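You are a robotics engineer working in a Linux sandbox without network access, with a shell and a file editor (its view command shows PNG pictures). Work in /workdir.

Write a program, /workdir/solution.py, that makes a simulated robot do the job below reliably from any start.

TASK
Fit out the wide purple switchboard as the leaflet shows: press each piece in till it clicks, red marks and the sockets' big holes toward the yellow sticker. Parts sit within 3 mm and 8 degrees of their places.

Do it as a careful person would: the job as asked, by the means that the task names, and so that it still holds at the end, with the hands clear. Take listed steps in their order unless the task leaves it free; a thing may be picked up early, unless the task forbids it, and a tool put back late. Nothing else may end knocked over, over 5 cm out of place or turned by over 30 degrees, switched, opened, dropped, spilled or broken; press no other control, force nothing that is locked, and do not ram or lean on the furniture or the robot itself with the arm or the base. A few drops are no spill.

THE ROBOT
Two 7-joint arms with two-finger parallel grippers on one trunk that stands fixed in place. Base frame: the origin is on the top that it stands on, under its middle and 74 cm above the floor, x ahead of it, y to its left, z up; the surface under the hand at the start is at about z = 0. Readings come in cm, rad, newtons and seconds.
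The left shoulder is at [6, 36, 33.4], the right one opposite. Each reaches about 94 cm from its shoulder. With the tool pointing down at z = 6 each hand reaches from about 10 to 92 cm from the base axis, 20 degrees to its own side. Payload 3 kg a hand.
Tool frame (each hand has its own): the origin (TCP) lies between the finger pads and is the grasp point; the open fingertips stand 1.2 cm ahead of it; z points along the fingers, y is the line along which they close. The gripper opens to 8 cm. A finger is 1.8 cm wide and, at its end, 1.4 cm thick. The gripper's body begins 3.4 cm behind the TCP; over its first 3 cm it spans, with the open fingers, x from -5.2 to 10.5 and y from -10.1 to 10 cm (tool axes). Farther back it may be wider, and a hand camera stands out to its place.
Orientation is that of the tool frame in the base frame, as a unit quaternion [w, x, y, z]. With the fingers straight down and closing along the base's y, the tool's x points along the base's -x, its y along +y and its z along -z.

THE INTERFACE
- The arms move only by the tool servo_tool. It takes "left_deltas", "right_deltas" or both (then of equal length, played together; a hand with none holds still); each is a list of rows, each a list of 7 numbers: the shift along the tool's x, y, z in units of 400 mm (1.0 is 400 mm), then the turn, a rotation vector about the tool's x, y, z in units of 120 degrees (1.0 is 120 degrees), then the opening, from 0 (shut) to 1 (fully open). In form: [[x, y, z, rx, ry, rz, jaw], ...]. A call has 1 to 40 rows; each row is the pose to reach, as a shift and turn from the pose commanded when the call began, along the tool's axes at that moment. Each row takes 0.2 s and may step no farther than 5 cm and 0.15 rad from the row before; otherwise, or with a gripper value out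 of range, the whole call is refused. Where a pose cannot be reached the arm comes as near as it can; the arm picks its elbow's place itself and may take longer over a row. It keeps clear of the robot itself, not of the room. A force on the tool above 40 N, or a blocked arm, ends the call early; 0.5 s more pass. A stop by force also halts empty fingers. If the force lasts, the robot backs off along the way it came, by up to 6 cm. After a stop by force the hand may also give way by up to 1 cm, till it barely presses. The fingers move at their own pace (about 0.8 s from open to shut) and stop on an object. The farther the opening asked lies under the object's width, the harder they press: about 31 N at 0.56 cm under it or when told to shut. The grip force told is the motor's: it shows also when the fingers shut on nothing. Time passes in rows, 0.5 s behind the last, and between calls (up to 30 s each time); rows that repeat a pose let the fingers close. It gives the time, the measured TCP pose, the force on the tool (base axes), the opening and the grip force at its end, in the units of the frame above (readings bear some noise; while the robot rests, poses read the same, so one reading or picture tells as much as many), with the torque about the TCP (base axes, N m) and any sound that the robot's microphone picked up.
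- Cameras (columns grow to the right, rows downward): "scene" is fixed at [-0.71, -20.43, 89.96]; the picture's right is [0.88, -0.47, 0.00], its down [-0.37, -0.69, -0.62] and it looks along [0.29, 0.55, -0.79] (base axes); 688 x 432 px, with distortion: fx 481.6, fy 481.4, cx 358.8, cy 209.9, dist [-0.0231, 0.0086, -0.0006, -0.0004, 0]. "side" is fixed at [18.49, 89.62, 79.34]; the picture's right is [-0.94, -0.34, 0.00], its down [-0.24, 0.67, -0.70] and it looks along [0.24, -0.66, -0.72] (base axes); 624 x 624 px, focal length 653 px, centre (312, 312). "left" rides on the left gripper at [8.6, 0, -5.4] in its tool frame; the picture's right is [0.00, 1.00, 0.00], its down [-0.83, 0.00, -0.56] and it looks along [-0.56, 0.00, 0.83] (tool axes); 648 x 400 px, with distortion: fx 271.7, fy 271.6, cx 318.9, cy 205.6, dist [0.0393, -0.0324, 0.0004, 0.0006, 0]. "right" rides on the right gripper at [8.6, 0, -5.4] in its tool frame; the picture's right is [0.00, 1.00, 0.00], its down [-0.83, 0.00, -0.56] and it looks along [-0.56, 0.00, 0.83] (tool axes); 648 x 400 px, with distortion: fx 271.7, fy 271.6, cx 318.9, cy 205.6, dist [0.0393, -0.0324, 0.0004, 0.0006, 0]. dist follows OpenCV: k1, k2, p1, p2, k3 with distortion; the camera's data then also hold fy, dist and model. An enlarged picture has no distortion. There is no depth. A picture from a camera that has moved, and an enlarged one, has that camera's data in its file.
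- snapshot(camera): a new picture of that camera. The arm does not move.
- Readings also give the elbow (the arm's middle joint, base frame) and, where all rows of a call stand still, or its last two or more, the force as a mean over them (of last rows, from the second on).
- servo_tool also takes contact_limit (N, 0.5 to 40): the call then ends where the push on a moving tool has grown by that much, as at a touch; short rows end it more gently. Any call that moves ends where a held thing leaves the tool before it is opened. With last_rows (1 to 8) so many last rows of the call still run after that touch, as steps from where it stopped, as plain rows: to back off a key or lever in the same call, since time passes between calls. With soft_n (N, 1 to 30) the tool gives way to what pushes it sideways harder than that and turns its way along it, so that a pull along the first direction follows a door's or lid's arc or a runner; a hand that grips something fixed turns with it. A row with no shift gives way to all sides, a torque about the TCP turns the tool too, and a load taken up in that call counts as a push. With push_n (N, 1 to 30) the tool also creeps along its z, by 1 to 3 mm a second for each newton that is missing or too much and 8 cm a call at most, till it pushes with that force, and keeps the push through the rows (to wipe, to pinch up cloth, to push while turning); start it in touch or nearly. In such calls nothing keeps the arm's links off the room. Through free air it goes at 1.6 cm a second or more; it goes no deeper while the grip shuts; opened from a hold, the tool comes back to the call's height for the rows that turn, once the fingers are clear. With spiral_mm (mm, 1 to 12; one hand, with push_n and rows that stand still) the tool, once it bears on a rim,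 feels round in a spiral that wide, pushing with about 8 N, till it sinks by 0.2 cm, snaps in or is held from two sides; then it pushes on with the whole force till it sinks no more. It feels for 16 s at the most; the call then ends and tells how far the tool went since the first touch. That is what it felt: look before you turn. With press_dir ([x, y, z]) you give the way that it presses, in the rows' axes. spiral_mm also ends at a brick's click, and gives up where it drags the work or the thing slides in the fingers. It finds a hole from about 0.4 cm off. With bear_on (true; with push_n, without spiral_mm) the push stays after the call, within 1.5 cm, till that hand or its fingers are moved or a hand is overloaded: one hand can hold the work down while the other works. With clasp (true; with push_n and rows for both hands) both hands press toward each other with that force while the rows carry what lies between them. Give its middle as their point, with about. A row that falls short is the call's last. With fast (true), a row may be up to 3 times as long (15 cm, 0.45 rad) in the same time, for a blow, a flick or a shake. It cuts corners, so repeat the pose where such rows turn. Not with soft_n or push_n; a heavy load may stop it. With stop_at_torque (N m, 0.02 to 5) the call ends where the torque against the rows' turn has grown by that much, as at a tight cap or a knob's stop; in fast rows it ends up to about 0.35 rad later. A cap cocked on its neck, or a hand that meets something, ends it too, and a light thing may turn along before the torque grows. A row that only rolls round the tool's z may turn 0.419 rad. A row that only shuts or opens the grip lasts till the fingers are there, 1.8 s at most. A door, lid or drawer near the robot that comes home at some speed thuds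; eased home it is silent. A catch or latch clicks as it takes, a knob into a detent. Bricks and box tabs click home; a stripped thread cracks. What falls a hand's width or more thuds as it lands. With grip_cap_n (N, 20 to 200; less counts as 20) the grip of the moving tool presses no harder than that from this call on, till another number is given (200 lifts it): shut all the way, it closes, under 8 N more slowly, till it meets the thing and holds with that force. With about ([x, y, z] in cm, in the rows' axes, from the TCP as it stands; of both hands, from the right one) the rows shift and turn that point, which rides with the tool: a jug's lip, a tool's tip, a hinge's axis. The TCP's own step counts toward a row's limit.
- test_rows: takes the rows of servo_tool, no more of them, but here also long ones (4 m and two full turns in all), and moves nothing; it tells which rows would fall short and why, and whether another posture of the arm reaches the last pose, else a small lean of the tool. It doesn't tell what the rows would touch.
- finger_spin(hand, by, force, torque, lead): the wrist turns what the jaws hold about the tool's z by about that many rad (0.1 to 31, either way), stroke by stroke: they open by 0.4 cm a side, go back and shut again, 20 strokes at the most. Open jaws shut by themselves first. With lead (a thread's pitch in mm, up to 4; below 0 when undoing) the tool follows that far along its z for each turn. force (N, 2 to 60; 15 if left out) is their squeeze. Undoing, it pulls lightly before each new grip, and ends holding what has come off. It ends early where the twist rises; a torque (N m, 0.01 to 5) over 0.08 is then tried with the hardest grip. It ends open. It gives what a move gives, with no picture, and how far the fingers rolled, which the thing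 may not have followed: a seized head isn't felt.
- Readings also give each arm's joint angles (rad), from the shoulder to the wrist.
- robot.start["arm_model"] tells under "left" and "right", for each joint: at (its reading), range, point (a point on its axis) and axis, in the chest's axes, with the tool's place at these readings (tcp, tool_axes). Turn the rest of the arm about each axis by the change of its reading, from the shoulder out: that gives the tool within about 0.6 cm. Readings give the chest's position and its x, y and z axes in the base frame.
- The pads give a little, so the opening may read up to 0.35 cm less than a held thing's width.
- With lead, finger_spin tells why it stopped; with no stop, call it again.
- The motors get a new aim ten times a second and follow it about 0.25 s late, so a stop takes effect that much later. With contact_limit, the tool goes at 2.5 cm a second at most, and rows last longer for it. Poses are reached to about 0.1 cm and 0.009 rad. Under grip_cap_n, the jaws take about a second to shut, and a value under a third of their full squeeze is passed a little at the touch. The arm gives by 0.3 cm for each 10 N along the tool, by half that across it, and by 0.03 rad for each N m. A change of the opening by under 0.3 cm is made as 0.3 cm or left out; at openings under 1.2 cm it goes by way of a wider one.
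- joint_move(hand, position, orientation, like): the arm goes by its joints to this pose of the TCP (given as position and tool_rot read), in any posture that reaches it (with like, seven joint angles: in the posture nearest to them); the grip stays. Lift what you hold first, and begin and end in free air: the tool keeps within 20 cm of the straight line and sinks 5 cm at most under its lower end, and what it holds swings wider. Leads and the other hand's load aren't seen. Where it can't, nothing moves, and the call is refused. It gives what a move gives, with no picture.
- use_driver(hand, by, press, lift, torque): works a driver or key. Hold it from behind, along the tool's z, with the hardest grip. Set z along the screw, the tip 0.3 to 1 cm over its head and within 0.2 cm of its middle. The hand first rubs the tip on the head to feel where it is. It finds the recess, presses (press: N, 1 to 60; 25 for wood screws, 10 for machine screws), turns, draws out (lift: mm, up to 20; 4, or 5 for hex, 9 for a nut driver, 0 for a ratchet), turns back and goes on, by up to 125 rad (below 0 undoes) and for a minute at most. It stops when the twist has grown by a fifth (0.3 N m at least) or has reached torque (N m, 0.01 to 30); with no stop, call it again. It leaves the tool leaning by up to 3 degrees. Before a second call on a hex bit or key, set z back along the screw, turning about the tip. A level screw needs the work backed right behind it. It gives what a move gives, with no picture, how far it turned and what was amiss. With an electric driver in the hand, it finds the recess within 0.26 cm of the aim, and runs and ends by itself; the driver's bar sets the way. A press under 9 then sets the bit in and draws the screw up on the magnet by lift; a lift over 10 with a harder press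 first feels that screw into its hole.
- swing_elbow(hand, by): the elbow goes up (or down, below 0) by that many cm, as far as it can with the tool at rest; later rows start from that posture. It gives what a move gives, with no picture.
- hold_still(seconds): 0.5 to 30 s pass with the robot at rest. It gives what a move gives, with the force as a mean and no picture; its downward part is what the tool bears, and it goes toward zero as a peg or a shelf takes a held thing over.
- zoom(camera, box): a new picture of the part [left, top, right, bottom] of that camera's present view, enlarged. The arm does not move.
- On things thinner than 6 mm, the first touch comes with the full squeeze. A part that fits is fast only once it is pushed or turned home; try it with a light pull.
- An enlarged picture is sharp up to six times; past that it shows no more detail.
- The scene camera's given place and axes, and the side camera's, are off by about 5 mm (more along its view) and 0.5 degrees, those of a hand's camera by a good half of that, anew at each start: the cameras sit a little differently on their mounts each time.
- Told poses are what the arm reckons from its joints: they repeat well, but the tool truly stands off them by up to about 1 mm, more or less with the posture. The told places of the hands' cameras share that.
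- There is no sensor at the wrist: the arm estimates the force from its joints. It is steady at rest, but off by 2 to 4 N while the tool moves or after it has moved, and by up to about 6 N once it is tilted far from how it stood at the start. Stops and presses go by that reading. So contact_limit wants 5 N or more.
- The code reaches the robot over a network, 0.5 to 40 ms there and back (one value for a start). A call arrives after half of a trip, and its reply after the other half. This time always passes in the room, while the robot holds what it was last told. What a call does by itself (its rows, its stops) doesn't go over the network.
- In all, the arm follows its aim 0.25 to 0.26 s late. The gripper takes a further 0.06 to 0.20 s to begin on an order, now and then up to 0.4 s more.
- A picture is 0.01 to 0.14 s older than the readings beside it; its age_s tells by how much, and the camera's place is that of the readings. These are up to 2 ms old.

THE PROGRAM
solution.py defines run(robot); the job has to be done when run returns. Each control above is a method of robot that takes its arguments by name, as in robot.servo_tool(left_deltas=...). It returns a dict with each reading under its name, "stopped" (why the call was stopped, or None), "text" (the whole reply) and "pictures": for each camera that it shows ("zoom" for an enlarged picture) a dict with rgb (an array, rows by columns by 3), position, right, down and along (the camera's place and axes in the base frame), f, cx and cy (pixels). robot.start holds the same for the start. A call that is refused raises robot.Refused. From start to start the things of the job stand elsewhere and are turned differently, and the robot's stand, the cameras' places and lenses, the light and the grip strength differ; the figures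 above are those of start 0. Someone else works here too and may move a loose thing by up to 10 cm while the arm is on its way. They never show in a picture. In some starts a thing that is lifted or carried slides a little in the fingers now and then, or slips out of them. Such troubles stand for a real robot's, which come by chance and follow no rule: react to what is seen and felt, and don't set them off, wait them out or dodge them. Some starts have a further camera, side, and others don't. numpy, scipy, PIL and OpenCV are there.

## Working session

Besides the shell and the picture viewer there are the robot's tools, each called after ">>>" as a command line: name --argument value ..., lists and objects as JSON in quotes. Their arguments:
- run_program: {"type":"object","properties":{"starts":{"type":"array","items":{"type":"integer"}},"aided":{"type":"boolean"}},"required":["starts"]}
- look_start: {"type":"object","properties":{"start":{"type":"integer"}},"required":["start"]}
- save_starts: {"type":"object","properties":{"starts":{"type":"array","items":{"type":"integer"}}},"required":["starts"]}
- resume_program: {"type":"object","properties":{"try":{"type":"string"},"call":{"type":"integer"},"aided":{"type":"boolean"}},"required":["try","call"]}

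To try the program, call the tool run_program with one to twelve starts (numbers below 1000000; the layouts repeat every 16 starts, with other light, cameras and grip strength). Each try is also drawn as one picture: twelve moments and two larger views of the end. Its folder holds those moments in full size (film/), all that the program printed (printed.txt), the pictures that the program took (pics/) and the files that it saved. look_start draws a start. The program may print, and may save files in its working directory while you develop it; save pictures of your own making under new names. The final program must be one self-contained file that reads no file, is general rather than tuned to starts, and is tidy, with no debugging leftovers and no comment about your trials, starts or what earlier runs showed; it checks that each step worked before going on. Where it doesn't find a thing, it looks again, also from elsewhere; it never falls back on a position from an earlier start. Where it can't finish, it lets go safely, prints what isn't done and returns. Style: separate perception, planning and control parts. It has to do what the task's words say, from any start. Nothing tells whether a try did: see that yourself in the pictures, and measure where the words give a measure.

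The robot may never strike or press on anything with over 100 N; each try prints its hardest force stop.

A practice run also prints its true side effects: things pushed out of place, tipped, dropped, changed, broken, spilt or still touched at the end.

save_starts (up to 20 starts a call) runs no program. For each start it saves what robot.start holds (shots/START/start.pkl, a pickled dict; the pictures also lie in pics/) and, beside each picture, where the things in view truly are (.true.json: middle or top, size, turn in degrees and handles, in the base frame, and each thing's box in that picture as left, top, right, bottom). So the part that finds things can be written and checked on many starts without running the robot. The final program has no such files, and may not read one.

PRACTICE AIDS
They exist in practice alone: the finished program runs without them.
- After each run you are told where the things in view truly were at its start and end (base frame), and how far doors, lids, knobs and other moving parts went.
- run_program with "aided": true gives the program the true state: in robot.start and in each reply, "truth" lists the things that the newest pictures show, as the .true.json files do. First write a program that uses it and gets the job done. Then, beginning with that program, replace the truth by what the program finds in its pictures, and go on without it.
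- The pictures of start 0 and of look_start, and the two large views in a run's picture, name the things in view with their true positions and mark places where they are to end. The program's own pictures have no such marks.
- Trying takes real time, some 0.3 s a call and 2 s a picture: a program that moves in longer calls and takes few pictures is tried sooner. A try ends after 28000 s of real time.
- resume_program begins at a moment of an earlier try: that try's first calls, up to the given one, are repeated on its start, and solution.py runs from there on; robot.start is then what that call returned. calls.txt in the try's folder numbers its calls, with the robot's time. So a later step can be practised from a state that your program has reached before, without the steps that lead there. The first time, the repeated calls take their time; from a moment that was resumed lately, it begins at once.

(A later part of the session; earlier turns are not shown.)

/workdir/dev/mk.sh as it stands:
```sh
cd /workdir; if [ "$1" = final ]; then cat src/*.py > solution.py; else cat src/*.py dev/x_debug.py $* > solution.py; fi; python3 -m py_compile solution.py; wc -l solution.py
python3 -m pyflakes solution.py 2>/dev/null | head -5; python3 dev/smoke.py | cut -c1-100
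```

```bash
cd /workdir; cat src/h_hand.py src/i_job.py
```

```text
# ======================================================================================================
# Control: one arm with its gripper and camera
# ======================================================================================================

SHIFT_UNIT, TURN_UNIT, MOST_ROWS = 40.0, 120 * DEG, 40
GENTLE = 12    # N; the push at which a move near the work stops


class Setback(Exception):
    """A step did not go as planned."""


class Lost(Setback):
    """The room is not as the program knows it."""


class Hand:
    def __init__(self, robot, name):
        self.robot, self.name = robot, name
        self.camera = View(robot.start["pictures"][name])
        self.mount, self.calibrated = np.eye(4), False
        self.way_out = []
        self.read(robot.start)
        self.jaw = min(self.opening, FULL_OPENING)

    def read(self, reply):
        w, x, y, z = reply[self.name + "_tool_rot"]
        self.tool = pose(reply[self.name + "_position"], Rotation.from_quat([x, y, z, w]).as_matrix())
        self.posture = np.array(reply[self.name + "_joint angles"])
        self.opening = reply[self.name + "_opening"]
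        self.force = np.array(reply[self.name + "_wrist_force"])
        self.heard = str(reply.get("heard") or "")

    def play(self, poses, **options):
        """Takes the tool through the poses, one a row. Tells whether it got to the end without a stop."""
        for first in range(0, len(poses), MOST_ROWS):
            steps = inverse(self.tool) @ np.array(poses[first:first + MOST_ROWS])
            rows = np.c_[steps[:, :3, 3] / SHIFT_UNIT, rotvec(steps[:, :3, :3]) / TURN_UNIT,
                         np.full(len(steps), self.jaw / FULL_OPENING)]
            reply = self.robot.servo_tool(**{self.name + "_deltas": rows.tolist()}, **options)
            if self.stopped(reply):
                return False
        return True

    def stopped(self, reply):
        """Takes in the reply to a move and tells whether the move was cut short."""
        self.read(reply)
        if "left the tool" in (reply["stopped"] or "") and self.jaw == 0:
            self.jaw = max(self.opening, 0.5)
            self.read(self.robot.hold_still(seconds=2))
            raise Lost(f"a part slipped out of the {self.name} hand")
        return bool(reply["stopped"])

    def way(self, *targets, step=3.0):
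        """Rows along straight lines from the tool through the targets."""
        poses = [self.tool]
        for target in targets:
            distance, angle = apart(poses[-1], target)
            shares = np.linspace(0, 1, int(max(distance / step, angle / 0.12)) + 2)[1:]
            poses += [between(poses[-1], target, share) for share in shares]
        return poses[1:]

    def move(self, *targets):
        """Goes through the targets, which should be clear of everything."""
        for way in (targets, targets[-1:]):
            if not self.play(self.way(*way) + [targets[-1]]):
                raise Setback(f"the {self.name} hand met something on its way")
            if self.is_at(targets[-1]):
                return
        raise Setback(f"the {self.name} hand fell short")

    def is_at(self, target, distance=0.5, angle=3 * DEG):
        return bool(np.all(np.less(apart(self.tool, target), (distance, angle))))

    def withdraw(self):
        """Goes back out the way that it came in."""
        way = [target for target in self.way_out if target[2, 3] > self.tool[2, 3] + 0.3]
        if way:
            self.move(*way)
        self.way_out = []

    def holds(self):
        return self.jaw == 0 and self.opening > 0.6

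    def feel_toward(self, *targets, limit, step):
        """Creeps through the targets till something pushes back. Tells whether it did."""
        return not self.play(self.way(*targets, step=step), contact_limit=limit)

    def set_opening(self, opening):
        self.jaw = min(opening, FULL_OPENING)
        self.play([self.tool])

    def jump(self, posture, tool):
        x, y, z, w = Rotation.from_matrix(tool[:3, :3]).as_quat().tolist()
        reply = self.robot.joint_move(hand=self.name, position=tool[:3, 3].tolist(), orientation=[w, x, y, z],
                                      like=posture.tolist())
        if self.stopped(reply):
            raise Setback(f"the {self.name} arm was stopped: {reply['stopped']}")

    def pixels(self, points):
        """Where the points lie in the whole picture of the hand's camera."""
        return self.camera.project(carry(self.camera.frame @ inverse(self.tool @ CAMERA @ self.mount), points))

    def zoom(self, box):
        picture = self.robot.zoom(camera=self.name, box=[int(round(edge)) for edge in box])["pictures"]["zoom"]
        view = View(picture, self.mount)
        self.tool = view.told @ inverse(CAMERA)
        return view

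    def look(self, points):
        """A picture enlarged round the points."""
        size = self.camera.size
        pixels = np.clip(self.pixels(points), 0, size)
        half = size / 2 * np.clip((np.ptp(pixels, axis=0) + 12) / size, 1 / 6, 1).max()
        middle = np.clip((pixels.min(0) + pixels.max(0)) / 2, half, size - half)
        return self.zoom(np.r_[middle - half, middle + half])

    def look_all_over(self):
        half = self.camera.size / 2
        return [self.zoom(np.r_[corner * (half - 8), half + corner * (half - 8) + 8]) for corner in grid((0, 1), (0, 1))]

    def fingers(self):
        return self.tool, finger_boxes(self.opening)

    def calibrate(self):
        """Finds how the camera sits on its mount from where it sees the open fingers."""
        mount = camera_mount(self.look(carry(self.tool, grid((-1, 1), (-6, 6), (-0.7, 1.2)))), self.opening)
        self.calibrated = mount is not None
        if self.calibrated:
            self.mount = mount


# ======================================================================================================
# Control: the job
# ======================================================================================================

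VIEWPOINTS = np.array([(32, -6, 52), (32, 42, 52), (43, 18, 50), (43, 54, 50), (43, -18, 50), (22, 14, 50),
                       (22, 58, 52), (22, -16, 52)], float)
CLEARANCE = 0.5       # between a part and the rim while it is lined up
PROBES = ((0, 0), (0, 0), (0.13, 0), (-0.13, 0), (0, 0.13), (0, -0.13), (0.26, 0), (-0.26, 0))
PRESSES = (28, 33, 37)
ATTEMPTS = 8


class Job:
    def __init__(self, robot):
        self.robot = robot
        self.hands = {name: Hand(robot, name) for name in OTHER}
        self.world = World()
        self.planner = Planner(robot.start, self.world)
        self.working = "right"
        self.surveys = 0

    def postures(self):
        return {name: hand.posture for name, hand in self.hands.items()}

    def open_places(self):
        return [place for place in PLACES if place not in self.world.fitted]

    # ---- Getting about

    def travel(self, hand, goal, transfer=None):
        """Brings the arm to the posture; transfer is that of the part it holds."""
        held = (transfer.part.kind, transfer.grasp.held) if transfer else ()
        room = self.planner.room(hand.name, self.hands[OTHER[hand.name]].posture, [transfer.part] if transfer else ())
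        for refusals in range(5):
            if abs(hand.posture - goal).max() < 0.12:
                return
            paths = room.paths(hand.posture, goal, bulk_of(hand.opening, *held))
            path = next(itertools.islice(paths, refusals, None), None)
            if path is None:
                break
            with contextlib.suppress(self.robot.Refused):
                for posture in path:
                    hand.jump(posture, room.chain.forward(posture)[0][0])
                return
        raise Setback(f"the {hand.name} arm finds no free way")

    def take_up_position(self, name, posture, idle):
        self.travel(self.hands[OTHER[name]], idle)
        self.travel(self.hands[name], posture)
        self.working = name
        return self.hands[name]

    def rise(self):
        """Lifts both hands from where they start to above everything on the top."""
        for hand in self.hands.values():
            lifted = raised(hand.tool, 3)
            hand.jaw = FULL_OPENING
            hand.move(lifted, pose(np.clip(lifted[:3, 3], (-np.inf, -np.inf, 42), (48, np.inf, np.inf)), lifted[:3, :3]))
            hand.calibrate()

    # ---- Looking

    def look_down_from(self, point):
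        """Views of the top and the fingers in them, or None if no hand gets there."""
        viewpoint = self.planner.viewpoint(point, self.postures())
        if viewpoint is None:
            return None
        hand = self.take_up_position(*viewpoint)
        if hand.jaw < FULL_OPENING:
            hand.set_opening(FULL_OPENING)
        if not hand.calibrated:
            hand.calibrate()
        return hand.look_all_over(), hand.fingers()

    def look_round(self, point):
        """Close views of the point from three sides, and the fingers in them."""
        inward = unit((WORK_MIDDLE - point) * (1, 1, 0))
        eyes = (point + aside * inward + height * Z for aside, height in ((0, 23), (6, 24), (0, 32), (12, 27), (12, 38)))
        viewpoint = next(filter(None, (self.planner.viewpoint(eye, self.postures()) for eye in eyes)), None)
        if viewpoint is None:
            return []
        hand, sights = self.take_up_position(*viewpoint), []
        room, middle = self.planner.room(hand.name, viewpoint[2]), hand.tool
        hand.jaw = FULL_OPENING
        for shift in np.array([(0, 0, 0), (-4, 8, 0), (-4, -8, 0), (8, 0, 0)]):
            tool = pose(middle[:3, :3] @ CAMERA[:3, :3] @ rot(2, -np.pi / 2) @ shift) @ middle
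            if room.hand_gap([between(middle, tool, 0.5), tool], bulk_of(FULL_OPENING)) > 1.5:
                hand.play(hand.way(middle, tool) + [tool])
                sights.append((hand.look(point + grid((-5.5, 5.5), (-5.5, 5.5), [0])), hand.fingers()))
        return sights

    def survey(self):
        """Finds the board, the leaflets and the loose parts, from as many points as that takes."""
        world, sights, parts, searched = self.world, [], [], 0
        wanted = [place.kind for place in self.open_places()]
        self.surveys += 1
        for point in VIEWPOINTS + 2 * (self.surveys > 1) * rot(2, 2.4 * self.surveys)[:, 0]:
            with contextlib.suppress(Setback):
                sights += filter(None, [self.look_down_from(point)])
            if len(sights) < 2 or not (searched or self.find_large_things(sights)):
                continue
            for views, fingers in sights[searched:]:
                screens = [fingers, *self.planner.fixed_things(), *world.large_things()]
                parts += find_parts(views, screens) + find_parts_on_board(views, fingers, world)
            searched = len(sights)
            world.loose = likeliest(parts, wanted)
            if sum(part.score > SURE for part in world.loose) == len(wanted):
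                break
        if not searched:
            raise Lost("the switchboard and its leaflet are not to be seen")
        world.clutter = find_clutter(sights, self.planner.fixed_things(), world)

    def find_large_things(self, sights):
        fits = [find_board(views, self.world.fitted, [fingers]) for views, fingers in sights]
        board = max(filter(None, fits), key=lambda fit: fit.seen, default=None)
        leaflets = find_leaflets(sights)
        if board and leaflets:
            self.world.board, self.world.leaflets = on_the_top(board.frame), leaflets
        return bool(board and leaflets)

    def review(self, hand, part):
        """Looks closely at the part and what lies round it, and notes where they are."""
        world = self.world
        views = [hand.look(part.kind.bounds(part.frame, 5))]
        screens = [hand.fingers(), *world.large_things()]
        seen = part_near(part.kind, part.frame, views, 2, 20 * DEG, screens)
        if seen.outline < 0.6:
            world.loose.remove(part)
            raise Lost(f"the {part.kind.name} is not where it was")
        if seen.kind is not part.kind:
            raise Lost(f"a {seen.kind.name} was taken for a {part.kind.name}")
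        part.frame = seen.frame
        for other in world.loose:
            if other is not part and views[0].shows(other.frame[:3, 3]):
                seen = part_near(other.kind, other.frame, views, 1, 0, screens)
                if seen.kind is other.kind and seen.score > LIKELY:
                    other.frame = seen.frame

    def sight_board(self, view, screens):
        """Finds the board in a view of most of it."""
        for reach, swing in ((1.5, 2 * DEG), (11, 20 * DEG)):
            fit = board_near(on_the_top(self.world.board), self.world.fitted, [view], reach, swing, screens)
            if fit.support > 0.65 and fit.seen > 60:
                self.world.board = fit.frame
                return
        raise Lost("the switchboard is not where it was")

    def track_board(self, view, screens):
        fit = board_tracked(self.world.board, self.world.fitted, view, screens)
        if fit.support < 0.5 or fit.seen < 20:
            raise Lost("the switchboard is not where it was")
        self.world.board = fit.frame

    def sight_held(self, hand, kind, hold, around):
        """How the part sits in the fingers, from a picture that also takes in these points, with that picture."""
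        view = hand.look(np.r_[kind.bounds(hand.tool @ hold, 1), around])
        fit = part_in_hand(kind, hold, view, hand.opening)
        if fit.support < 0.45:
            raise Setback(f"the {kind.name} does not sit in the fingers as it should")
        return inverse(hand.tool) @ fit.frame, view, [hand.fingers(), (fit.frame, kind.shape.boxes)]

    # ---- Moving a part

    def come_in(self, hand, stop, end, limit=GENTLE):
        """Goes from above the stop to the pose end. Tells whether the hand met something."""
        hand.way_out = [stop.hover, stop.above]
        if hand.feel_toward(stop.above, stop.hover, limit=GENTLE, step=0.5):
            raise Lost(f"something is in the way of the {hand.name} hand")
        return hand.feel_toward(end, limit=limit, step=0.3)

    def take(self, transfer):
        """Picks the part up. Gives the transfer as it stands after a close look."""
        hand, part = self.take_up_position(transfer.name, transfer.pick.posture, transfer.idle), transfer.part
        self.review(hand, part)
        transfer = self.planner.renewed(transfer, hand.posture)
        if transfer is None:
            raise Setback(f"the {part.kind.name} has to be taken in another way")
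        pick, grasp = transfer.pick, transfer.grasp
        if abs(hand.posture - pick.posture).max() > 0.6:
            self.travel(hand, pick.posture)
        hand.set_opening(pick.opening)
        if self.come_in(hand, pick, pick.tool):
            raise Lost(f"the fingers met something beside the {part.kind.name}")
        if not hand.is_at(pick.tool):
            raise Setback(f"the {hand.name} hand does not reach the {part.kind.name}")
        hand.set_opening(0)
        if not grasp.width - 0.45 < hand.opening < grasp.span + 0.25:
            hand.set_opening(pick.opening)
            raise Lost(f"the fingers did not close on the {part.kind.name}")
        return transfer

    def set_down(self, hand, transfer):
        drop = transfer.drop
        self.travel(hand, drop.posture, transfer)
        self.come_in(hand, drop, raised(drop.tool, -0.1), limit=7)
        if hand.tool[2, 3] > drop.tool[2, 3] + 1:
            raise Lost("the spot for the part is not bare")
        transfer.part.frame = transfer.target
        hand.set_opening(drop.opening)
        hand.withdraw()

    def bring_to_board(self, hand, transfer):
        """Carries the part to above its place. Gives the transfer for the board as found, and the hold."""
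        kind, hold = transfer.part.kind, transfer.grasp.held
        for _ in range(3):
            self.travel(hand, transfer.drop.posture, transfer)
            planned = self.world.board
            hold, view, screens = self.sight_held(hand, kind, hold, carry(planned, grid((-14, 14), (-8, 8), [0])))
            self.sight_board(view, screens)
            if np.all(np.less(apart(planned, self.world.board), (1.5, 4 * DEG))):
                return transfer, hold
            transfer = self.planner.onward(transfer)
            if transfer is None:
                break
        raise Lost("the switchboard has moved")

    def set_in(self, hand, transfer, hold):
        """Lines the part up with its place and lowers it into it."""
        kind = transfer.part.kind

        def tool_for(height, offset=(0, 0)):
            tool = self.world.board @ raised(transfer.target, height) @ inverse(hold)
            return tool @ pose((*offset, 0))

        stop = replace(transfer.drop, hover=tool_for(kind.sink + HOVER))
        if self.come_in(hand, stop, tool_for(kind.sink + CLEARANCE + 0.2)):
            raise Lost(f"the {kind.name} met something above its place")
        offsets = list(PROBES)
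        for _ in range(2 * len(PROBES)):
            hold, view, screens = self.sight_held(hand, kind, hold, self.round_about(transfer.place))
            self.track_board(view, screens)
            lined_up = tool_for(kind.sink + CLEARANCE, offsets[0])
            if not hand.is_at(lined_up, 0.45, 2.5 * DEG):
                hand.feel_toward(lined_up, limit=GENTLE, step=0.3)
                continue
            entry = entry_depth(kind, hold)
            met = hand.feel_toward(lined_up, lined_up, tool_for(kind.sink - entry, offsets.pop(0)), limit=7, step=0.12)
            if tool_for(kind.sink)[2, 3] - hand.tool[2, 3] > (0.3 if met else min(0.3, entry - 0.1)):
                return
            if not offsets:
                break
            hand.move(raised(hand.tool, CLEARANCE + 0.1))
        raise Setback(f"the {kind.name} does not go into its place")

    def round_about(self, place):
        return carry(self.world.board, grid((-6, 6), (-6, 6), [0]) + (*place.point[:2], 0))

    def height_in_place(self, hand, transfer):
        """How far above its seat the part stands in its place."""
        kind, seat = transfer.part.kind, self.world.board @ transfer.target
        view = hand.look(self.round_about(transfer.place))
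        self.track_board(view, [hand.fingers(), (raised(seat, 0.3), kind.shape.boxes)])
        seat = self.world.board @ transfer.target
        fit = part_in_place(kind, seat, view, [hand.fingers(), *self.world.large_things()])
        error = inverse(seat) @ fit.frame
        if fit.support < 0.45 or np.linalg.norm(error[:2, 3]) > 0.3 or abs(yaw_of(error)) > 7 * DEG:
            raise Lost(f"the {kind.name} does not stand in its place")
        return error[2, 3]

    def press_home(self, hand, transfer):
        """Lets the part go and presses on it with the fingertips till it clicks."""
        kind, upright = transfer.part.kind, inverse(transfer.grasp.held)[:3, :3]

        def tool_for(height):
            return self.world.board @ transfer.target @ pose(Z * (kind.crown + TIP + height), upright)

        hand.set_opening(transfer.drop.opening)
        hand.move(raised(hand.tool, 1.8))
        height = self.height_in_place(hand, transfer)
        for force in PRESSES:
            hand.set_opening(kind.straddle)
            hand.feel_toward(tool_for(height + 1), tool_for(height + 0.25), limit=GENTLE, step=0.4)
            hand.feel_toward(tool_for(-1.2 - force / 30), limit=force, step=0.08)
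            clicked = "snap" in hand.heard or "click" in hand.heard
            hand.jaw = transfer.drop.opening
            hand.move(tool_for(2.3))
            before, height = height, self.height_in_place(hand, transfer)
            if height < 0.06 or clicked and height < min(0.2, before):
                return
        raise Setback(f"the {kind.name} does not click home")

    def carry_out(self, transfer):
        hand, stop = self.hands[transfer.name], transfer.pick
        try:
            transfer = self.take(transfer)
            hand.withdraw()
            stop = transfer.drop
            if transfer.place:
                transfer, hold = self.bring_to_board(hand, transfer)
                self.set_in(hand, transfer, hold)
                self.press_home(hand, transfer)
                self.world.loose.remove(transfer.part)
                self.world.fitted.append(transfer.place)
                hand.withdraw()
            else:
                self.set_down(hand, transfer)
        except Setback:
            self.planner.failures.append((transfer.name, stop.tool))
            self.free_hand(hand, transfer)
            raise

    def free_hand(self, hand, transfer):
        """Backs out of whatever the hand was doing and puts down what it holds."""
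        for _ in range(3):
            with contextlib.suppress(Setback):
                hand.withdraw()
                way = hand.holds() and self.planner.aside(transfer)
                if way:
                    self.set_down(hand, way)
                if not hand.holds():
                    return

    # ---- The whole

    def fill(self, place):
        setbacks = 0
        for _ in range(3 * ATTEMPTS):
            try:
                transfer = self.planner.transfer(place, self.postures(), self.working)
                if transfer is None:
                    raise Lost(f"no {place.kind.name} is to be seen where it can be taken")
                self.carry_out(transfer)
            except Setback as setback:
                print(f"Setback: {setback}.")
                setbacks += 1
                if setbacks == ATTEMPTS or any(hand.holds() for hand in self.hands.values()):
                    raise
                if isinstance(setback, Lost):
                    self.survey()
            if place in self.world.fitted:
                return
        raise Setback(f"the {place.kind.name} cannot be brought to its place")

    def do(self):
        self.rise()
        self.survey()
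        for place in PLACES:
            self.fill(place)

    def clear_hands(self):
        for name, hand in self.hands.items():
            with contextlib.suppress(Setback):
                hand.withdraw()
                self.travel(hand, self.planner.idle_posture(name))


def run(robot):
    job = Job(robot)
    try:
        job.do()
    except (Setback, robot.Refused) as trouble:
        print(f"Stopping: {trouble}.")
    job.clear_hands()
    missing = [place.kind.name for place in job.open_places()]
    print("Not fitted: " + ", ".join(missing) + "." if missing else "All parts are fitted.")
```

```bash
cd /workdir; cat dev/x_debug.py dev/x_drop.py dev/lib.py dev/ed.py dev/smoke.py; ls runs | tail -30
```

```text
# ---------------- development logging ----------------
import time as _time, pickle as _pickle, traceback as _tb
np.set_printoptions(precision=2, suppress=True, linewidth=200)
_LOG = open('debug.txt', 'w'); _T0 = _time.time(); _N = [0, 0.0]; _VIEWS = {}
def _log(*a):
    print(f'[{_N[0]:4d} t{_N[1]:6.1f} r{_time.time()-_T0:5.0f}]', *a, file=_LOG, flush=True)
def _d(F): return f'{F[:3,3]} y{yaw_of(F)/DEG:.1f} t{tilt_of(F)/DEG:.1f}'
class _Robot:
    def __init__(s, r): s.r = r; s.start = r.start; s.Refused = r.Refused
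    def __getattr__(s, k):
        f = getattr(s.r, k)
        def g(**kw):
            _N[0] += 1
            try: rep = f(**kw)
            except s.r.Refused as e:
                _log('   REFUSED', k, e); raise
            if k != 'zoom':
                _N[1] = rep.get('time', _N[1])
                n = kw.get('hand') or ('left' if 'left_deltas' in kw else 'right')
                rows = kw.get(n + '_deltas', [])
                _log('     ', k[:5], n[0], len(rows), {a: b for a, b in kw.items() if a in ('contact_limit', 'push_n', 'spiral_mm')} or '', np.array(rep[n + '_position']), 'F', np.array(rep[n + '_wrist_force']), 'o', rep[n + '_opening'], rep['stopped'] or '', rep.get('heard') or '')
            return rep
        return g
def _wrap(owner, name, show):
    f = getattr(owner, name) if not isinstance(owner, dict) else owner[name]
    def g(*a, **k):
        t = _time.process_time()
        r = f(*a, **k)
        m = show(r, *a, **k)
        if m: _log(name, m, f'({_time.process_time()-t:.1f}s)')
        return r
    if isinstance(owner, dict): owner[name] = g
    else: setattr(owner, name, g)
def _keep(v, h, *a, **k):
    name = f'z{_N[0]:04d}'
    cv2.imwrite(name + '.jpg', v.rgb[..., ::-1].astype(np.uint8), [cv2.IMWRITE_JPEG_QUALITY, 97])
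    _VIEWS[name] = dict(told=v.told, focal=v.focal, middle=v.middle, mount=h.mount, tool=h.tool, opening=h.opening, hand=h.name)
    _pickle.dump(_VIEWS, open('views.pkl', 'wb'))
def _fit(r, *a, **k): return r and f'{_d(r.frame)} sup {r.support:.2f} n {r.seen:.0f}'
_G = globals()
_wrap(Hand, 'zoom', _keep)
_wrap(Hand, 'calibrate', lambda r, h: f'{h.name} {h.calibrated} {h.mount[:3,3]}')
_wrap(_G, 'part_in_hand', _fit); _wrap(_G, 'part_in_place', _fit); _wrap(_G, 'board_near', _fit); _wrap(_G, 'board_tracked', _fit)
_wrap(Job, 'survey', lambda r, j: _d(j.world.board) + ''.join(f'\n      {p.kind.name} {_d(p.frame)} {p.score:.2f}' for p in j.world.loose) + f'\n      leaflets {[l[:2,3] for l in j.world.leaflets]}')
_wrap(Job, 'review', lambda r, j, h, p: f'{p.kind.name} {_d(p.frame)}')
_wrap(Job, 'sight_held', lambda r, j, h, kind, hold, a: f'hold {r[0][:3,3]} moved {(r[0]-hold)[:3,3]} turn {rotvec(r[0][:3,:3]@hold[:3,:3].T)/DEG}')
_wrap(Job, 'height_in_place', lambda r, j, h, t: f'{t.part.kind.name} {r:.3f}')
_wrap(Planner, 'transfer', lambda r, p, place, *a: f'=========== {place.kind.name} {place.point} ' + (f'{r.name} from {_d(r.part.frame)} cost {r.cost:.1f} grasp {r.grasp.cost:.1f} w {r.grasp.width} ' + ('direct' if r.place else 'STAGE ' + _d(r.target)) if r else 'NONE'))
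_si = Setback.__init__
def _init(s, *a): _log('!!!!!! SETBACK', *a); _si(s, *a)
Setback.__init__ = _init
_run = run
def run(robot):
    try: _run(_Robot(robot))
    except Exception:
        _log(_tb.format_exc()); print('CRASH', _tb.format_exc()[-120:])
    _log('END')

ATTEMPTS = 4
_print = print
def print(*a, **k):
    if not str(a[0]).startswith('Setback'): _print(*a, **k)
def _do(self):
    self.rise(); self.survey()
    for place in PLACES:
        try: self.fill(place)
        except Setback:
            if any(h.holds() for h in self.hands.values()): raise
Job.do = _do

import copy
def _do(self):
    rng=np.random.default_rng(int(self.robot.start['right_position'][0]*100)+7); W=self.world; out=[]
    self.rise(); self.survey()
    k=K[int(self.robot.start['right_position'][0]*100)%len(K)]
    for place in PLACES[:k]:
        try: self.fill(place)
        except Setback: return
    rest=list(PLACES[k:]); strays=[]
    for place in rest*2:
      try:
        if not any(p.kind is place.kind for p in W.loose): continue
        pl=place if place.on is None or any(f.kind is place.on for f in W.fitted) else PLACES[0]
        part=[p for p in W.loose if p.kind is place.kind][0]
        tr=self.planner.transfer(place,self.postures(),self.working)
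        if tr is None: continue
        hand=self.hands[tr.name]; tr=self.take(tr); hand.withdraw(); part=tr.part
        mode=rng.choice(['table','board','low']) if tr.place else 'table'
        if mode=='table':
            tr2=self.planner.aside(tr); self.travel(hand,tr2.drop.posture,tr2)
            hand.play(hand.way(hand.tool@pose((0,0,rng.uniform(0,4)),turned(rng.normal(size=3)*.35))))
        else:
            self.travel(hand,tr.drop.posture,tr)
            if mode=='board': hand.play(hand.way(pose((*rng.uniform(-4,4,2),0))@hand.tool@pose(turn=turned(rng.normal(size=3)*.2))))
            else: hand.play(hand.way(pose((*rng.normal(size=2)*.4,rng.uniform(-1.5,1)))@tr.drop.hover))
        at=hand.tool[:3,3].copy(); hand.set_opening(tr.grasp.width+1); self.robot.hold_still(seconds=2)
        hand.play(hand.way(pose(Z*max(0,16-at[2]))@hand.tool))
        old=part.frame[:3,3]; W.loose.remove(part)
        n0=_N[0]; sight=self.look_down_from(min(VIEWPOINTS[:2],key=lambda v:np.linalg.norm((v-at)[:2]))); survey=list(range(_N[0]-3,_N[0]+1))
        name=[n for n,kk in NAMES.items() if kk is part.kind][0]
        truth=[t for v in _TRUTH[-4:] for t in v if t['name']==name]
        known=[p.frame[:3,3] for p in W.loose]+[carry(W.board,f.point) for f in W.fitted]
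        new=[t for t in truth if all(np.linalg.norm((t['centre']-p)[:2])>1 for p in known)]
        if not new: _log('NOT SEEN'); continue
        t=min(new,key=lambda t:np.linalg.norm(t['centre']-at)); c=np.array(t['centre'])
        _Z.clear(); self.look_round(c+np.r_[rng.uniform(-1,1,2),0]); 
        out.append(dict(kind=KINDS.index(part.kind),mode=mode,at=at,truth=t,survey=survey,close=list(_Z),board=W.board,leaflets=W.leaflets,fitted=[PLACES.index(f) for f in W.fitted],loose=[(KINDS.index(p.kind),p.frame) for p in W.loose if p.kind in KINDS],strays=list(strays),idle=None))
        _pickle.dump(out,open('drops.pkl','wb')); _log('DROPPED',mode,at,t)
        strays.append(c); dummy=copy.copy(REGULATOR); dummy.shape=Shape().solid((0,0,0),(5,5,3)); W.loose.append(Part(dummy,pose(c)))
      except Setback:
        hand.set_opening(8); hand.play(hand.way(raised(hand.tool,max(0,16-hand.tool[2,3]))))
K=[0,0,2,4,6,9,11]
NAMES={'blue fuse':FUSE,'clip-in blank':BLANK,'clip-in socket':SOCKET,'clip-in switch':SWITCH,'fan regulator':REGULATOR,'fuse holder':HOLDER,'neon indicator':NEON,'regulator knob':KNOB}
_Z=[]; _TRUTH=[]
_wrap(Hand,'zoom',lambda *a,**k:_Z.append(_N[0]))
_ga=_Robot.__getattr__
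def _ga2(s,k):
    f=_ga(s,k)
    def g(**kw):
        r=f(**kw)
        if k=='zoom': _TRUTH.append(r.get('truth') or [])
        return r
    return g
_Robot.__getattr__=_ga2
def _review(self,hand,part):
    seen=part_near(part.kind,part.frame,[hand.look(part.kind.bounds(part.frame,5))],2,20*DEG,[hand.fingers(),*self.world.large_things()])
    if seen.outline<.6: self.world.loose.remove(part); raise Lost('gone')
    part.frame=seen.frame
Job.review=_review
Job.do=_do
import glob,pickle,json,sys,time,os
for _f in sorted(glob.glob('/workdir/src/*.py')): exec(compile(open(_f).read(),_f,'exec'),globals())
np.set_printoptions(precision=3,suppress=True,linewidth=170)
def load(run,name):
    d=dict(pickle.load(open(f'/workdir/runs/{run}/log.pkl','rb'))[name]); d['rgb']=cv2.imread(f'/workdir/runs/{run}/{name}.png')[...,::-1]; return d
def loadpic(path):
    d={k:np.array(v) if isinstance(v,list) else v for k,v in json.load(open(path+'.json')).items()}; d['rgb']=cv2.imread(path+'.png')[...,::-1]; return d
def draw(view,items,path=None,gain=1.):
    im=np.clip(view.rgb[...,::-1]*gain,0,255).astype(np.uint8).copy()
    for it in items:
        o=Outline(it[0],it[1],view,it[2] if len(it)>2 else ())
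        if not len(o.points): continue
        off,st=o.measure(.04)
        for u,f,s in zip(o.pixels,off,st):
            cv2.circle(im,(int(round(u[0]*16)),int(round(u[1]*16))),20,(0,255,0) if s>.3 and abs(f)<1 else (0,255,255) if s>.3 else (0,0,255),-1,cv2.LINE_AA,4)
    if path: cv2.imwrite(path,im)
    return im
def desc(F): return f'{F[:3,3]} yaw {yaw_of(F)/DEG:.2f} tilt {tilt_of(F)/DEG:.2f}'
CAM=CAMERA
from truth import things
NAMES={'blue fuse':FUSE,'clip-in blank':BLANK,'clip-in socket':SOCKET,'clip-in switch':SWITCH,'fan regulator':REGULATOR,'fuse holder':HOLDER,'neon indicator':NEON,'regulator knob':KNOB}
def start_of(s): return pickle.load(open(f'/workdir/shots/{s}/start.pkl','rb'))
def leaflet_at(x,y,yaw): return level((x,y,0),yaw*DEG)@pose(-Y*9.65,rot(0,LEAFLET_SLOPE))
def true_world(s):
    w=World()
    for t in things(s):
        c=t['centre']
        if t['name'] in NAMES: w.loose.append(Part(NAMES[t['name']],level((*c[:2],0),t['yaw']*DEG)))
        elif t['name']=='wide purple switchboard': w.board=level((*c[:2],5),t['yaw']*DEG)
        elif t['name']=='switchboard leaflet': w.leaflets=[leaflet_at(*c[:2],t['yaw']),leaflet_at(c[0],c[1]-60,-90)]
    if not w.leaflets: w.leaflets=[leaflet_at(56.9,9.5,-90),leaflet_at(56.9,-50.5,-90)]
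    return w
def survey_views(run,k):
    log=pickle.load(open(f'{run}/log.pkl','rb')); vs=[]
    for i in range(4):
        d=log[f'v{k}_{i}']; T=d['told']
        vs.append(View(dict(rgb=cv2.imread(f'{run}/v{k}_{i}.png')[...,::-1],position=T[:3,3],right=T[:3,0],down=T[:3,1],along=T[:3,2],f=d['focal'][0],fy=d['focal'][1],cx=d['middle'][0]+.5,cy=d['middle'][1]+.5),d['mount']))
    return vs,[(d['tool'],finger_boxes(d['opening']))]
def zview(run,n):
    run=run if run.startswith('/') else '/workdir/runs/'+run
    d=pickle.load(open(f'{run}/views.pkl','rb'))[f'z{n:04d}']; T=d['told']
    v=View(dict(rgb=cv2.imread(f'{run}/z{n:04d}.jpg')[...,::-1],position=T[:3,3],right=T[:3,0],down=T[:3,1],along=T[:3,2],f=d['focal'][0],fy=d['focal'][1],cx=d['middle'][0]+.5,cy=d['middle'][1]+.5),d['mount'])
    v.tool,v.opening,v.mount=d['tool'],d['opening'],d['mount']
    return v
def big(view,items,box,k,path,gain=1.3):
    x0,y0,x1,y1=box
    im=cv2.resize(np.clip(view.rgb[y0:y1,x0:x1,::-1]*gain,0,255).astype(np.uint8),None,fx=k,fy=k,interpolation=cv2.INTER_CUBIC)
    for (shape,frame),col in zip(items,((0,255,0),(0,0,255),(255,255,0))):
        for u in Outline(shape,frame,view).pixels:
            u=(u-(x0,y0)+.5)*k-.5; cv2.circle(im,(int(round(u[0]*16)),int(round(u[1]*16))),24,col,-1,cv2.LINE_AA,4)
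    cv2.imwrite(path,im)
import re
def events(run,what):
    """(call, kind, place, line) for log lines that hold what"""
    kind=place=None; out=[]
    for line in open(f'/workdir/runs/{run}/debug.txt'):
        m=re.search(r'=========== (.*?) (\(.*?\))',line)
        if m: kind=[k for k in KINDS if k.name==m[1]][0]; place=[p for p in PLACES if str(p.point[:2])[:-1] in m[2] and p.kind is kind][0]
        if what in line: out.append((int(line[1:5]),kind,place,line))
    return out
def logged(line):
    m=re.search(r'\[([-\d. ]+)\] y([-\d.]+) t',line[22:]); return level(np.array(m[1].split(),float),float(m[2])*DEG)
import glob
def sub(a,b,n=1):
    fs=[f for f in sorted(glob.glob('/workdir/src/*.py')) if a in open(f).read()]
    assert len(fs)==1 and open(fs[0]).read().count(a)==n,(a,fs,[open(f).read().count(a) for f in fs])
    s=open(fs[0]).read(); open(fs[0],'w').write(s.replace(a,b))
def swap(start,end,new):
    """replace from the start marker up to (not including) the end marker"""
    fs=[f for f in sorted(glob.glob('/workdir/src/*.py')) if start in open(f).read()]
    assert len(fs)==1,(start,fs)
    s=open(fs[0]).read(); assert s.count(start)==1,start; i=s.index(start); j=s.index(end,i+1) if end else len(s)
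    open(fs[0],'w').write(s[:i]+new+s[j:])
"""Runs solution.py against a mock that returns start pictures; catches early crashes only."""
import os,pickle,runpy,sys,numpy as np
os.makedirs('/tmp/smoke',exist_ok=True); os.chdir('/tmp/smoke')
class Done(BaseException): pass
class R:
    class Refused(Exception): pass
    def __init__(s): s.start=pickle.load(open('/workdir/shots/0/start.pkl','rb')); s.n=0
    def __getattr__(s,k):
        def f(**kw):
            s.n+=1
            if s.n>12: raise Done
            return {**s.start,'pictures':{'zoom':s.start['pictures']['left']}}
        return f
try: runpy.run_path('/workdir/solution.py')['run'](R())
except Done: print('smoke ok')
013_start30
013_start31
014_start0
014_start1
015_start0
016_start0
016_start1
016_start2
016_start3
016_start4
016_start5
016_start6
016_start7
017_start0
018_start0
018_start3
019_start13
020_start0
020_start12
020_start14
020_start2
020_start4
020_start5
020_start7
021_start0
021_start12
021_start14
021_start2
021_start4
021_start5
```

```bash
cd /workdir; bash dev/mk.sh
```

```text
1962 solution.py
Stopping: the left hand fell short.
Not fitted: socket, socket, regulator, fuse holder, switch, switch, switch, switch, switch, blank, n
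```

>>> run_program --starts '[0,1,2,3,5,7]'

```text
start 0: the program ran to its end; ended at 832 s after 472 calls; force stops 1, the hardest at 40 N; side effects: none; picture: runs/022_start0/film.png
truly, at the start (base frame, cm): wide purple switchboard middle [37.7, 25.7, 2.5], turned -93.0 degrees; clip-in switch middle [21.5, 39.4, 1.1], turned 59.0 degrees; clip-in switch middle [47.3, 49.3, 1.1], turned -97.0 degrees; clip-in switch middle [23.5, 32.2, 1.1], turned 116.0 degrees; clip-in switch middle [15.0, 25.2, 1.1], turned -74.0 degrees; clip-in switch middle [34.8, 48.4, 1.1], turned -159.0 degrees; clip-in blank middle [59.0, 53.4, 0.9], turned -113.0 degrees; neon indicator middle [21.4, 17.1, 1.1], turned 142.0 degrees; clip-in socket middle [25.5, 2.1, 0.8], turned 50.0 degrees; clip-in socket middle [36.7, 4.8, 0.8], turned 32.0 degrees; fan regulator middle [10.4, 9.7, 2.0], turned 147.0 degrees; fuse holder middle [45.2, -4.4, 0.9], turned 110.0 degrees; regulator knob middle [21.8, 25.5, 0.9], turned -139.0 degrees; blue fuse middle [23.3, 11.0, 1.4], turned -75.0 degrees; switchboard leaflet middle [61.9, 24.5, 13.3], turned -90.0 degrees; yellow lamp dome middle [44.0, -15.0, 2.9], turned -90.0 degrees
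truly, at the end (base frame, cm): wide purple switchboard middle [38.1, 25.8, 2.5], turned -92.0 degrees; clip-in switch middle [34.0, 22.4, 4.7], turned -92.0 degrees; clip-in switch middle [34.4, 33.2, 4.7], turned -92.0 degrees; clip-in switch middle [34.1, 26.0, 4.7], turned -92.0 degrees; clip-in switch middle [34.3, 29.6, 4.7], turned -93.0 degrees; clip-in switch middle [33.9, 18.8, 4.7], turned -92.0 degrees; clip-in blank middle [33.7, 15.2, 4.5], turned -92.0 degrees; neon indicator middle [34.6, 36.8, 4.7], turned 88.0 degrees; clip-in socket middle [41.1, 23.9, 4.6], turned -92.0 degrees; clip-in socket middle [41.3, 30.8, 4.6], turned -92.0 degrees; fan regulator middle [40.8, 16.6, 4.6], turned -92.0 degrees; fuse holder middle [41.6, 36.5, 4.5], turned -92.0 degrees; regulator knob middle [40.8, 16.6, 6.3], turned -91.0 degrees; blue fuse middle [41.6, 36.5, 5.4], turned -92.0 degrees
All parts are fitted.

start 1: the program ran to its end; ended at 590 s after 337 calls; force stops 1, the hardest at 40 N; side effects: none; picture: runs/022_start1/film.png
truly, at the start (base frame, cm): wide purple switchboard middle [33.3, 8.8, 2.5], turned -86.0 degrees; clip-in switch middle [18.8, 10.2, 1.1], turned 53.0 degrees; clip-in switch middle [28.7, 35.7, 1.1], turned -10.0 degrees; clip-in switch middle [36.5, 30.3, 1.1], turned -104.0 degrees; clip-in switch middle [38.2, 39.4, 1.1], turned -50.0 degrees; clip-in switch middle [16.5, 18.2, 1.1], turned 76.0 degrees; clip-in blank middle [55.1, 32.8, 0.9], turned -150.0 degrees; neon indicator middle [17.4, 2.0, 1.1], turned 52.0 degrees; clip-in socket middle [22.2, -11.8, 0.8], turned -69.0 degrees; clip-in socket middle [30.3, -12.0, 0.8], turned -87.0 degrees; fan regulator middle [39.7, -12.2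, 2.0], turned -164.0 degrees; fuse holder middle [41.2, -22.2, 0.9], turned 45.0 degrees; regulator knob middle [16.7, 24.1, 0.9], turned 169.0 degrees; blue fuse middle [7.6, 11.1, 1.4], turned -140.0 degrees; switchboard leaflet middle [54.9, 6.3, 13.3], turned -89.0 degrees; long side middle [45.0, 51.0, 2.0], turned -2.0 degrees
truly, at the end (base frame, cm): wide purple switchboard middle [34.0, 8.8, 2.5], turned -85.0 degrees; clip-in switch middle [30.0, 8.4, 4.7], turned -85.0 degrees; clip-in switch middle [29.7, 12.0, 4.7], turned -85.0 degrees; clip-in switch middle [29.4, 15.6, 4.7], turned -85.0 degrees; clip-in switch middle [30.6, 1.2, 4.7], turned -85.0 degrees; clip-in switch middle [30.3, 4.8, 4.7], turned -85.0 degrees; clip-in blank middle [30.9, -2.3, 4.5], turned 95.0 degrees; neon indicator middle [29.1, 19.2, 4.7], turned -85.0 degrees; clip-in socket middle [37.1, 7.2, 4.6], turned -85.0 degrees; clip-in socket middle [36.5, 14.1, 4.6], turned -85.0 degrees; fan regulator middle [37.7, -0.1, 4.6], turned -85.0 degrees; fuse holder middle [36.0, 19.8, 4.5], turned 95.0 degrees; regulator knob middle [37.7, -0.1, 6.3], turned -83.0 degrees; blue fuse middle [36.1, 19.8, 5.4], turned 95.0 degrees
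All parts are fitted.

start 2: the program ran to its end; ended at 605 s after 333 calls; force stops 3, the hardest at 40 N; side effects: none; picture: runs/022_start2/film.png
truly, at the start (base frame, cm): wide purple switchboard middle [36.5, 34.5, 2.5], turned -90.0 degrees; clip-in switch middle [44.0, 54.4, 1.1], turned 28.0 degrees; clip-in switch middle [21.5, 52.8, 1.1], turned -78.0 degrees; clip-in switch middle [17.2, 59.2, 1.1], turned -71.0 degrees; clip-in switch middle [47.8, 39.9, 1.1], turned 7.0 degrees; clip-in switch middle [35.7, 59.9, 1.1], turned 131.0 degrees; clip-in blank middle [47.5, 62.4, 0.9], turned 97.0 degrees; neon indicator middle [17.4, 9.3, 1.1], turned -173.0 degrees; clip-in socket middle [22.1, 35.4, 0.8], turned -174.0 degrees; clip-in socket middle [33.3, 11.8, 0.8], turned -154.0 degrees; fan regulator middle [44.3, 12.4, 2.0], turned 123.0 degrees; fuse holder middle [14.0, 21.3, 0.9], turned 159.0 degrees; regulator knob middle [20.8, 28.3, 0.9], turned 120.0 degrees; blue fuse middle [24.6, 47.5, 1.4], turned 1.0 degrees; yellow lamp dome middle [44.0, -5.0, 2.9], turned -90.0 degrees; switchboard leaflet middle [62.2, 34.0, 13.3], turned -90.0 degrees
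truly, at the end (base frame, cm): wide purple switchboard middle [37.5, 34.8, 2.5], turned -91.0 degrees; clip-in switch middle [33.6, 42.1, 4.7], turned -91.0 degrees; clip-in switch middle [33.4, 27.7, 4.7], turned -90.0 degrees; clip-in switch middle [33.4, 31.3, 4.7], turned -91.0 degrees; clip-in switch middle [33.5, 34.9, 4.7], turned -91.0 degrees; clip-in switch middle [33.6, 38.5, 4.7], turned -91.0 degrees; clip-in blank middle [33.3, 24.1, 4.5], turned 89.0 degrees; neon indicator middle [17.4, 9.3, 1.1], turned -173.0 degrees; clip-in socket middle [40.5, 32.9, 4.6], turned -91.0 degrees; clip-in socket middle [40.6, 39.8, 4.6], turned -91.0 degrees; fan regulator middle [40.3, 25.6, 4.6], turned -91.0 degrees; fuse holder middle [40.7, 45.5, 4.5], turned -90.0 degrees; regulator knob middle [20.8, 28.3, 0.9], turned 120.0 degrees; blue fuse middle [24.6, 47.5, 1.4], turned 1.0 degrees
Stopping: row 1 steps farther than a row can; nothing moved.
Not fitted: neon indicator, knob, fuse.

start 3: the program ran to its end; ended at 703 s after 392 calls; force stops 2, the hardest at 40 N; side effects: none; picture: runs/022_start3/film.png
truly, at the start (base frame, cm): wide purple switchboard middle [35.8, 13.2, 2.5], turned -89.0 degrees; clip-in switch middle [17.4, 20.2, 1.1], turned -79.0 degrees; clip-in switch middle [17.0, 13.4, 1.1], turned 118.0 degrees; clip-in switch middle [47.7, 6.9, 1.1], turned -178.0 degrees; clip-in switch middle [39.6, 32.5, 1.1], turned -18.0 degrees; clip-in switch middle [20.0, 26.9, 1.1], turned -160.0 degrees; clip-in blank middle [54.3, 42.6, 0.9], turned 32.0 degrees; neon indicator middle [27.9, -5.4, 1.1], turned -93.0 degrees; clip-in socket middle [53.4, -15.2, 0.8], turned 55.0 degrees; clip-in socket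 middle [24.8, -12.5, 0.8], turned 1.0 degrees; fan regulator middle [39.7, -10.4, 2.0], turned 93.0 degrees; fuse holder middle [12.7, 1.0, 0.9], turned 117.0 degrees; regulator knob middle [47.0, -1.9, 0.9], turned 80.0 degrees; blue fuse middle [24.1, 10.2, 1.4], turned 147.0 degrees; switchboard leaflet middle [61.9, 14.5, 13.3], turned -90.0 degrees; long side middle [50.0, 56.0, 2.0], turned -2.0 degrees
truly, at the end (base frame, cm): wide purple switchboard middle [36.2, 13.3, 2.5], turned -89.0 degrees; clip-in switch middle [32.2, 20.5, 4.7], turned -89.0 degrees; clip-in switch middle [32.2, 13.3, 4.7], turned -89.0 degrees; clip-in switch middle [32.2, 16.9, 4.7], turned -89.0 degrees; clip-in switch middle [32.3, 6.1, 4.7], turned -89.0 degrees; clip-in switch middle [32.3, 9.7, 4.7], turned -89.0 degrees; clip-in blank middle [32.4, 2.5, 4.5], turned 91.0 degrees; neon indicator middle [32.1, 24.1, 4.7], turned -89.0 degrees; clip-in socket middle [39.2, 18.5, 4.6], turned -89.0 degrees; clip-in socket middle [39.3, 11.6, 4.6], turned -89.0 degrees; fan regulator middle [39.4, 4.3, 4.6], turned -89.0 degrees; fuse holder middle [39.1, 24.2, 4.5], turned 91.0 degrees; regulator knob middle [39.4, 4.3, 6.3], turned -88.0 degrees; blue fuse middle [39.1, 24.2, 5.4], turned 91.0 degrees
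All parts are fitted.

start 5: the program ran to its end; ended at 834 s after 457 calls; force stops 1, the hardest at 40 N; side effects: none; picture: runs/022_start5/film.png
truly, at the start (base frame, cm): wide purple switchboard middle [36.5, 19.5, 2.5], turned -90.0 degrees; clip-in switch middle [23.7, 12.1, 1.1], turned -16.0 degrees; clip-in switch middle [29.9, 41.2, 1.1], turned 113.0 degrees; clip-in switch middle [38.0, 38.2, 1.1], turned 85.0 degrees; clip-in switch middle [44.6, 46.5, 1.1], turned 21.0 degrees; clip-in switch middle [22.1, 43.9, 1.1], turned 47.0 degrees; clip-in blank middle [37.8, 44.7, 0.9], turned 153.0 degrees; neon indicator middle [39.3, 1.2, 1.1], turned -66.0 degrees; clip-in socket middle [28.0, -9.0, 0.8], turned 71.0 degrees; clip-in socket middle [15.4, -0.7, 0.8], turned -59.0 degrees; fan regulator middle [27.5, 0.8, 2.0], turned -86.0 degrees; fuse holder middle [39.7, -8.7, 0.9], turned -80.0 degrees; regulator knob middle [16.9, 12.1, 0.9], turned 99.0 degrees; blue fuse middle [15.4, 27.3, 1.4], turned -33.0 degrees; switchboard leaflet middle [60.1, 19.5, 13.3], turned -87.0 degrees; long side middle [50.0, 61.0, 2.0], turned -2.0 degrees
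truly, at the end (base frame, cm): wide purple switchboard middle [36.7, 19.6, 2.5], turned -90.0 degrees; clip-in switch middle [32.7, 26.8, 4.7], turned -91.0 degrees; clip-in switch middle [32.7, 16.0, 4.7], turned -90.0 degrees; clip-in switch middle [32.7, 19.6, 4.7], turned -90.0 degrees; clip-in switch middle [32.7, 23.2, 4.7], turned -90.0 degrees; clip-in switch middle [32.7, 12.4, 4.7], turned -90.0 degrees; clip-in blank middle [32.7, 8.8, 4.5], turned 90.0 degrees; neon indicator middle [32.7, 30.4, 4.7], turned -90.0 degrees; clip-in socket middle [39.7, 17.8, 4.6], turned -90.0 degrees; clip-in socket middle [39.7, 24.7, 4.6], turned -90.0 degrees; fan regulator middle [39.7, 10.5, 4.6], turned -90.0 degrees; fuse holder middle [39.7, 30.4, 4.5], turned -90.0 degrees; regulator knob middle [39.7, 10.5, 6.3], turned -89.0 degrees; blue fuse middle [39.7, 30.4, 5.4], turned -90.0 degrees
All parts are fitted.

start 7: the program ran to its end; ended at 644 s after 366 calls; force stops 1, the hardest at 40 N; side effects: none; picture: runs/022_start7/film.png
truly, at the start (base frame, cm): wide purple switchboard middle [34.7, 13.4, 2.5], turned -91.0 degrees; clip-in switch middle [28.3, 32.9, 1.1], turned 170.0 degrees; clip-in switch middle [19.8, 12.9, 1.1], turned -98.0 degrees; clip-in switch middle [42.1, 32.5, 1.1], turned -167.0 degrees; clip-in switch middle [21.9, 27.8, 1.1], turned -177.0 degrees; clip-in switch middle [25.1, 42.0, 1.1], turned -85.0 degrees; clip-in blank middle [41.4, 39.7, 0.9], turned 85.0 degrees; neon indicator middle [20.3, -1.1, 1.1], turned 133.0 degrees; clip-in socket middle [17.8, -10.1, 0.8], turned -53.0 degrees; clip-in socket middle [33.9, -11.4, 0.8], turned -86.0 degrees; fan regulator middle [52.0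, -17.6, 2.0], turned -51.0 degrees; fuse holder middle [44.3, -5.1, 0.9], turned 106.0 degrees; regulator knob middle [14.2, -18.6, 0.9], turned -123.0 degrees; blue fuse middle [47.3, 19.2, 1.4], turned 154.0 degrees; switchboard leaflet middle [61.9, 14.5, 13.3], turned -90.0 degrees; long side middle [50.0, 56.0, 2.0], turned -2.0 degrees
truly, at the end (base frame, cm): wide purple switchboard middle [35.4, 13.4, 2.5], turned -90.0 degrees; clip-in switch middle [31.4, 13.5, 4.7], turned -90.0 degrees; clip-in switch middle [31.5, 20.7, 4.7], turned -90.0 degrees; clip-in switch middle [31.4, 9.9, 4.7], turned -90.0 degrees; clip-in switch middle [31.4, 17.1, 4.7], turned -90.0 degrees; clip-in switch middle [31.4, 6.3, 4.7], turned -90.0 degrees; clip-in blank middle [31.4, 2.7, 4.5], turned 89.0 degrees; neon indicator middle [31.5, 24.3, 4.7], turned 90.0 degrees; clip-in socket middle [38.4, 11.6, 4.6], turned -90.0 degrees; clip-in socket middle [38.4, 18.5, 4.6], turned -90.0 degrees; fan regulator middle [38.4, 4.3, 4.6], turned -90.0 degrees; fuse holder middle [38.5, 24.2, 4.5], turned 90.0 degrees; regulator knob middle [38.4, 4.3, 6.3], turned -87.0 degrees; blue fuse middle [38.5, 24.2, 5.4], turned 90.0 degrees
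All parts are fitted.
```

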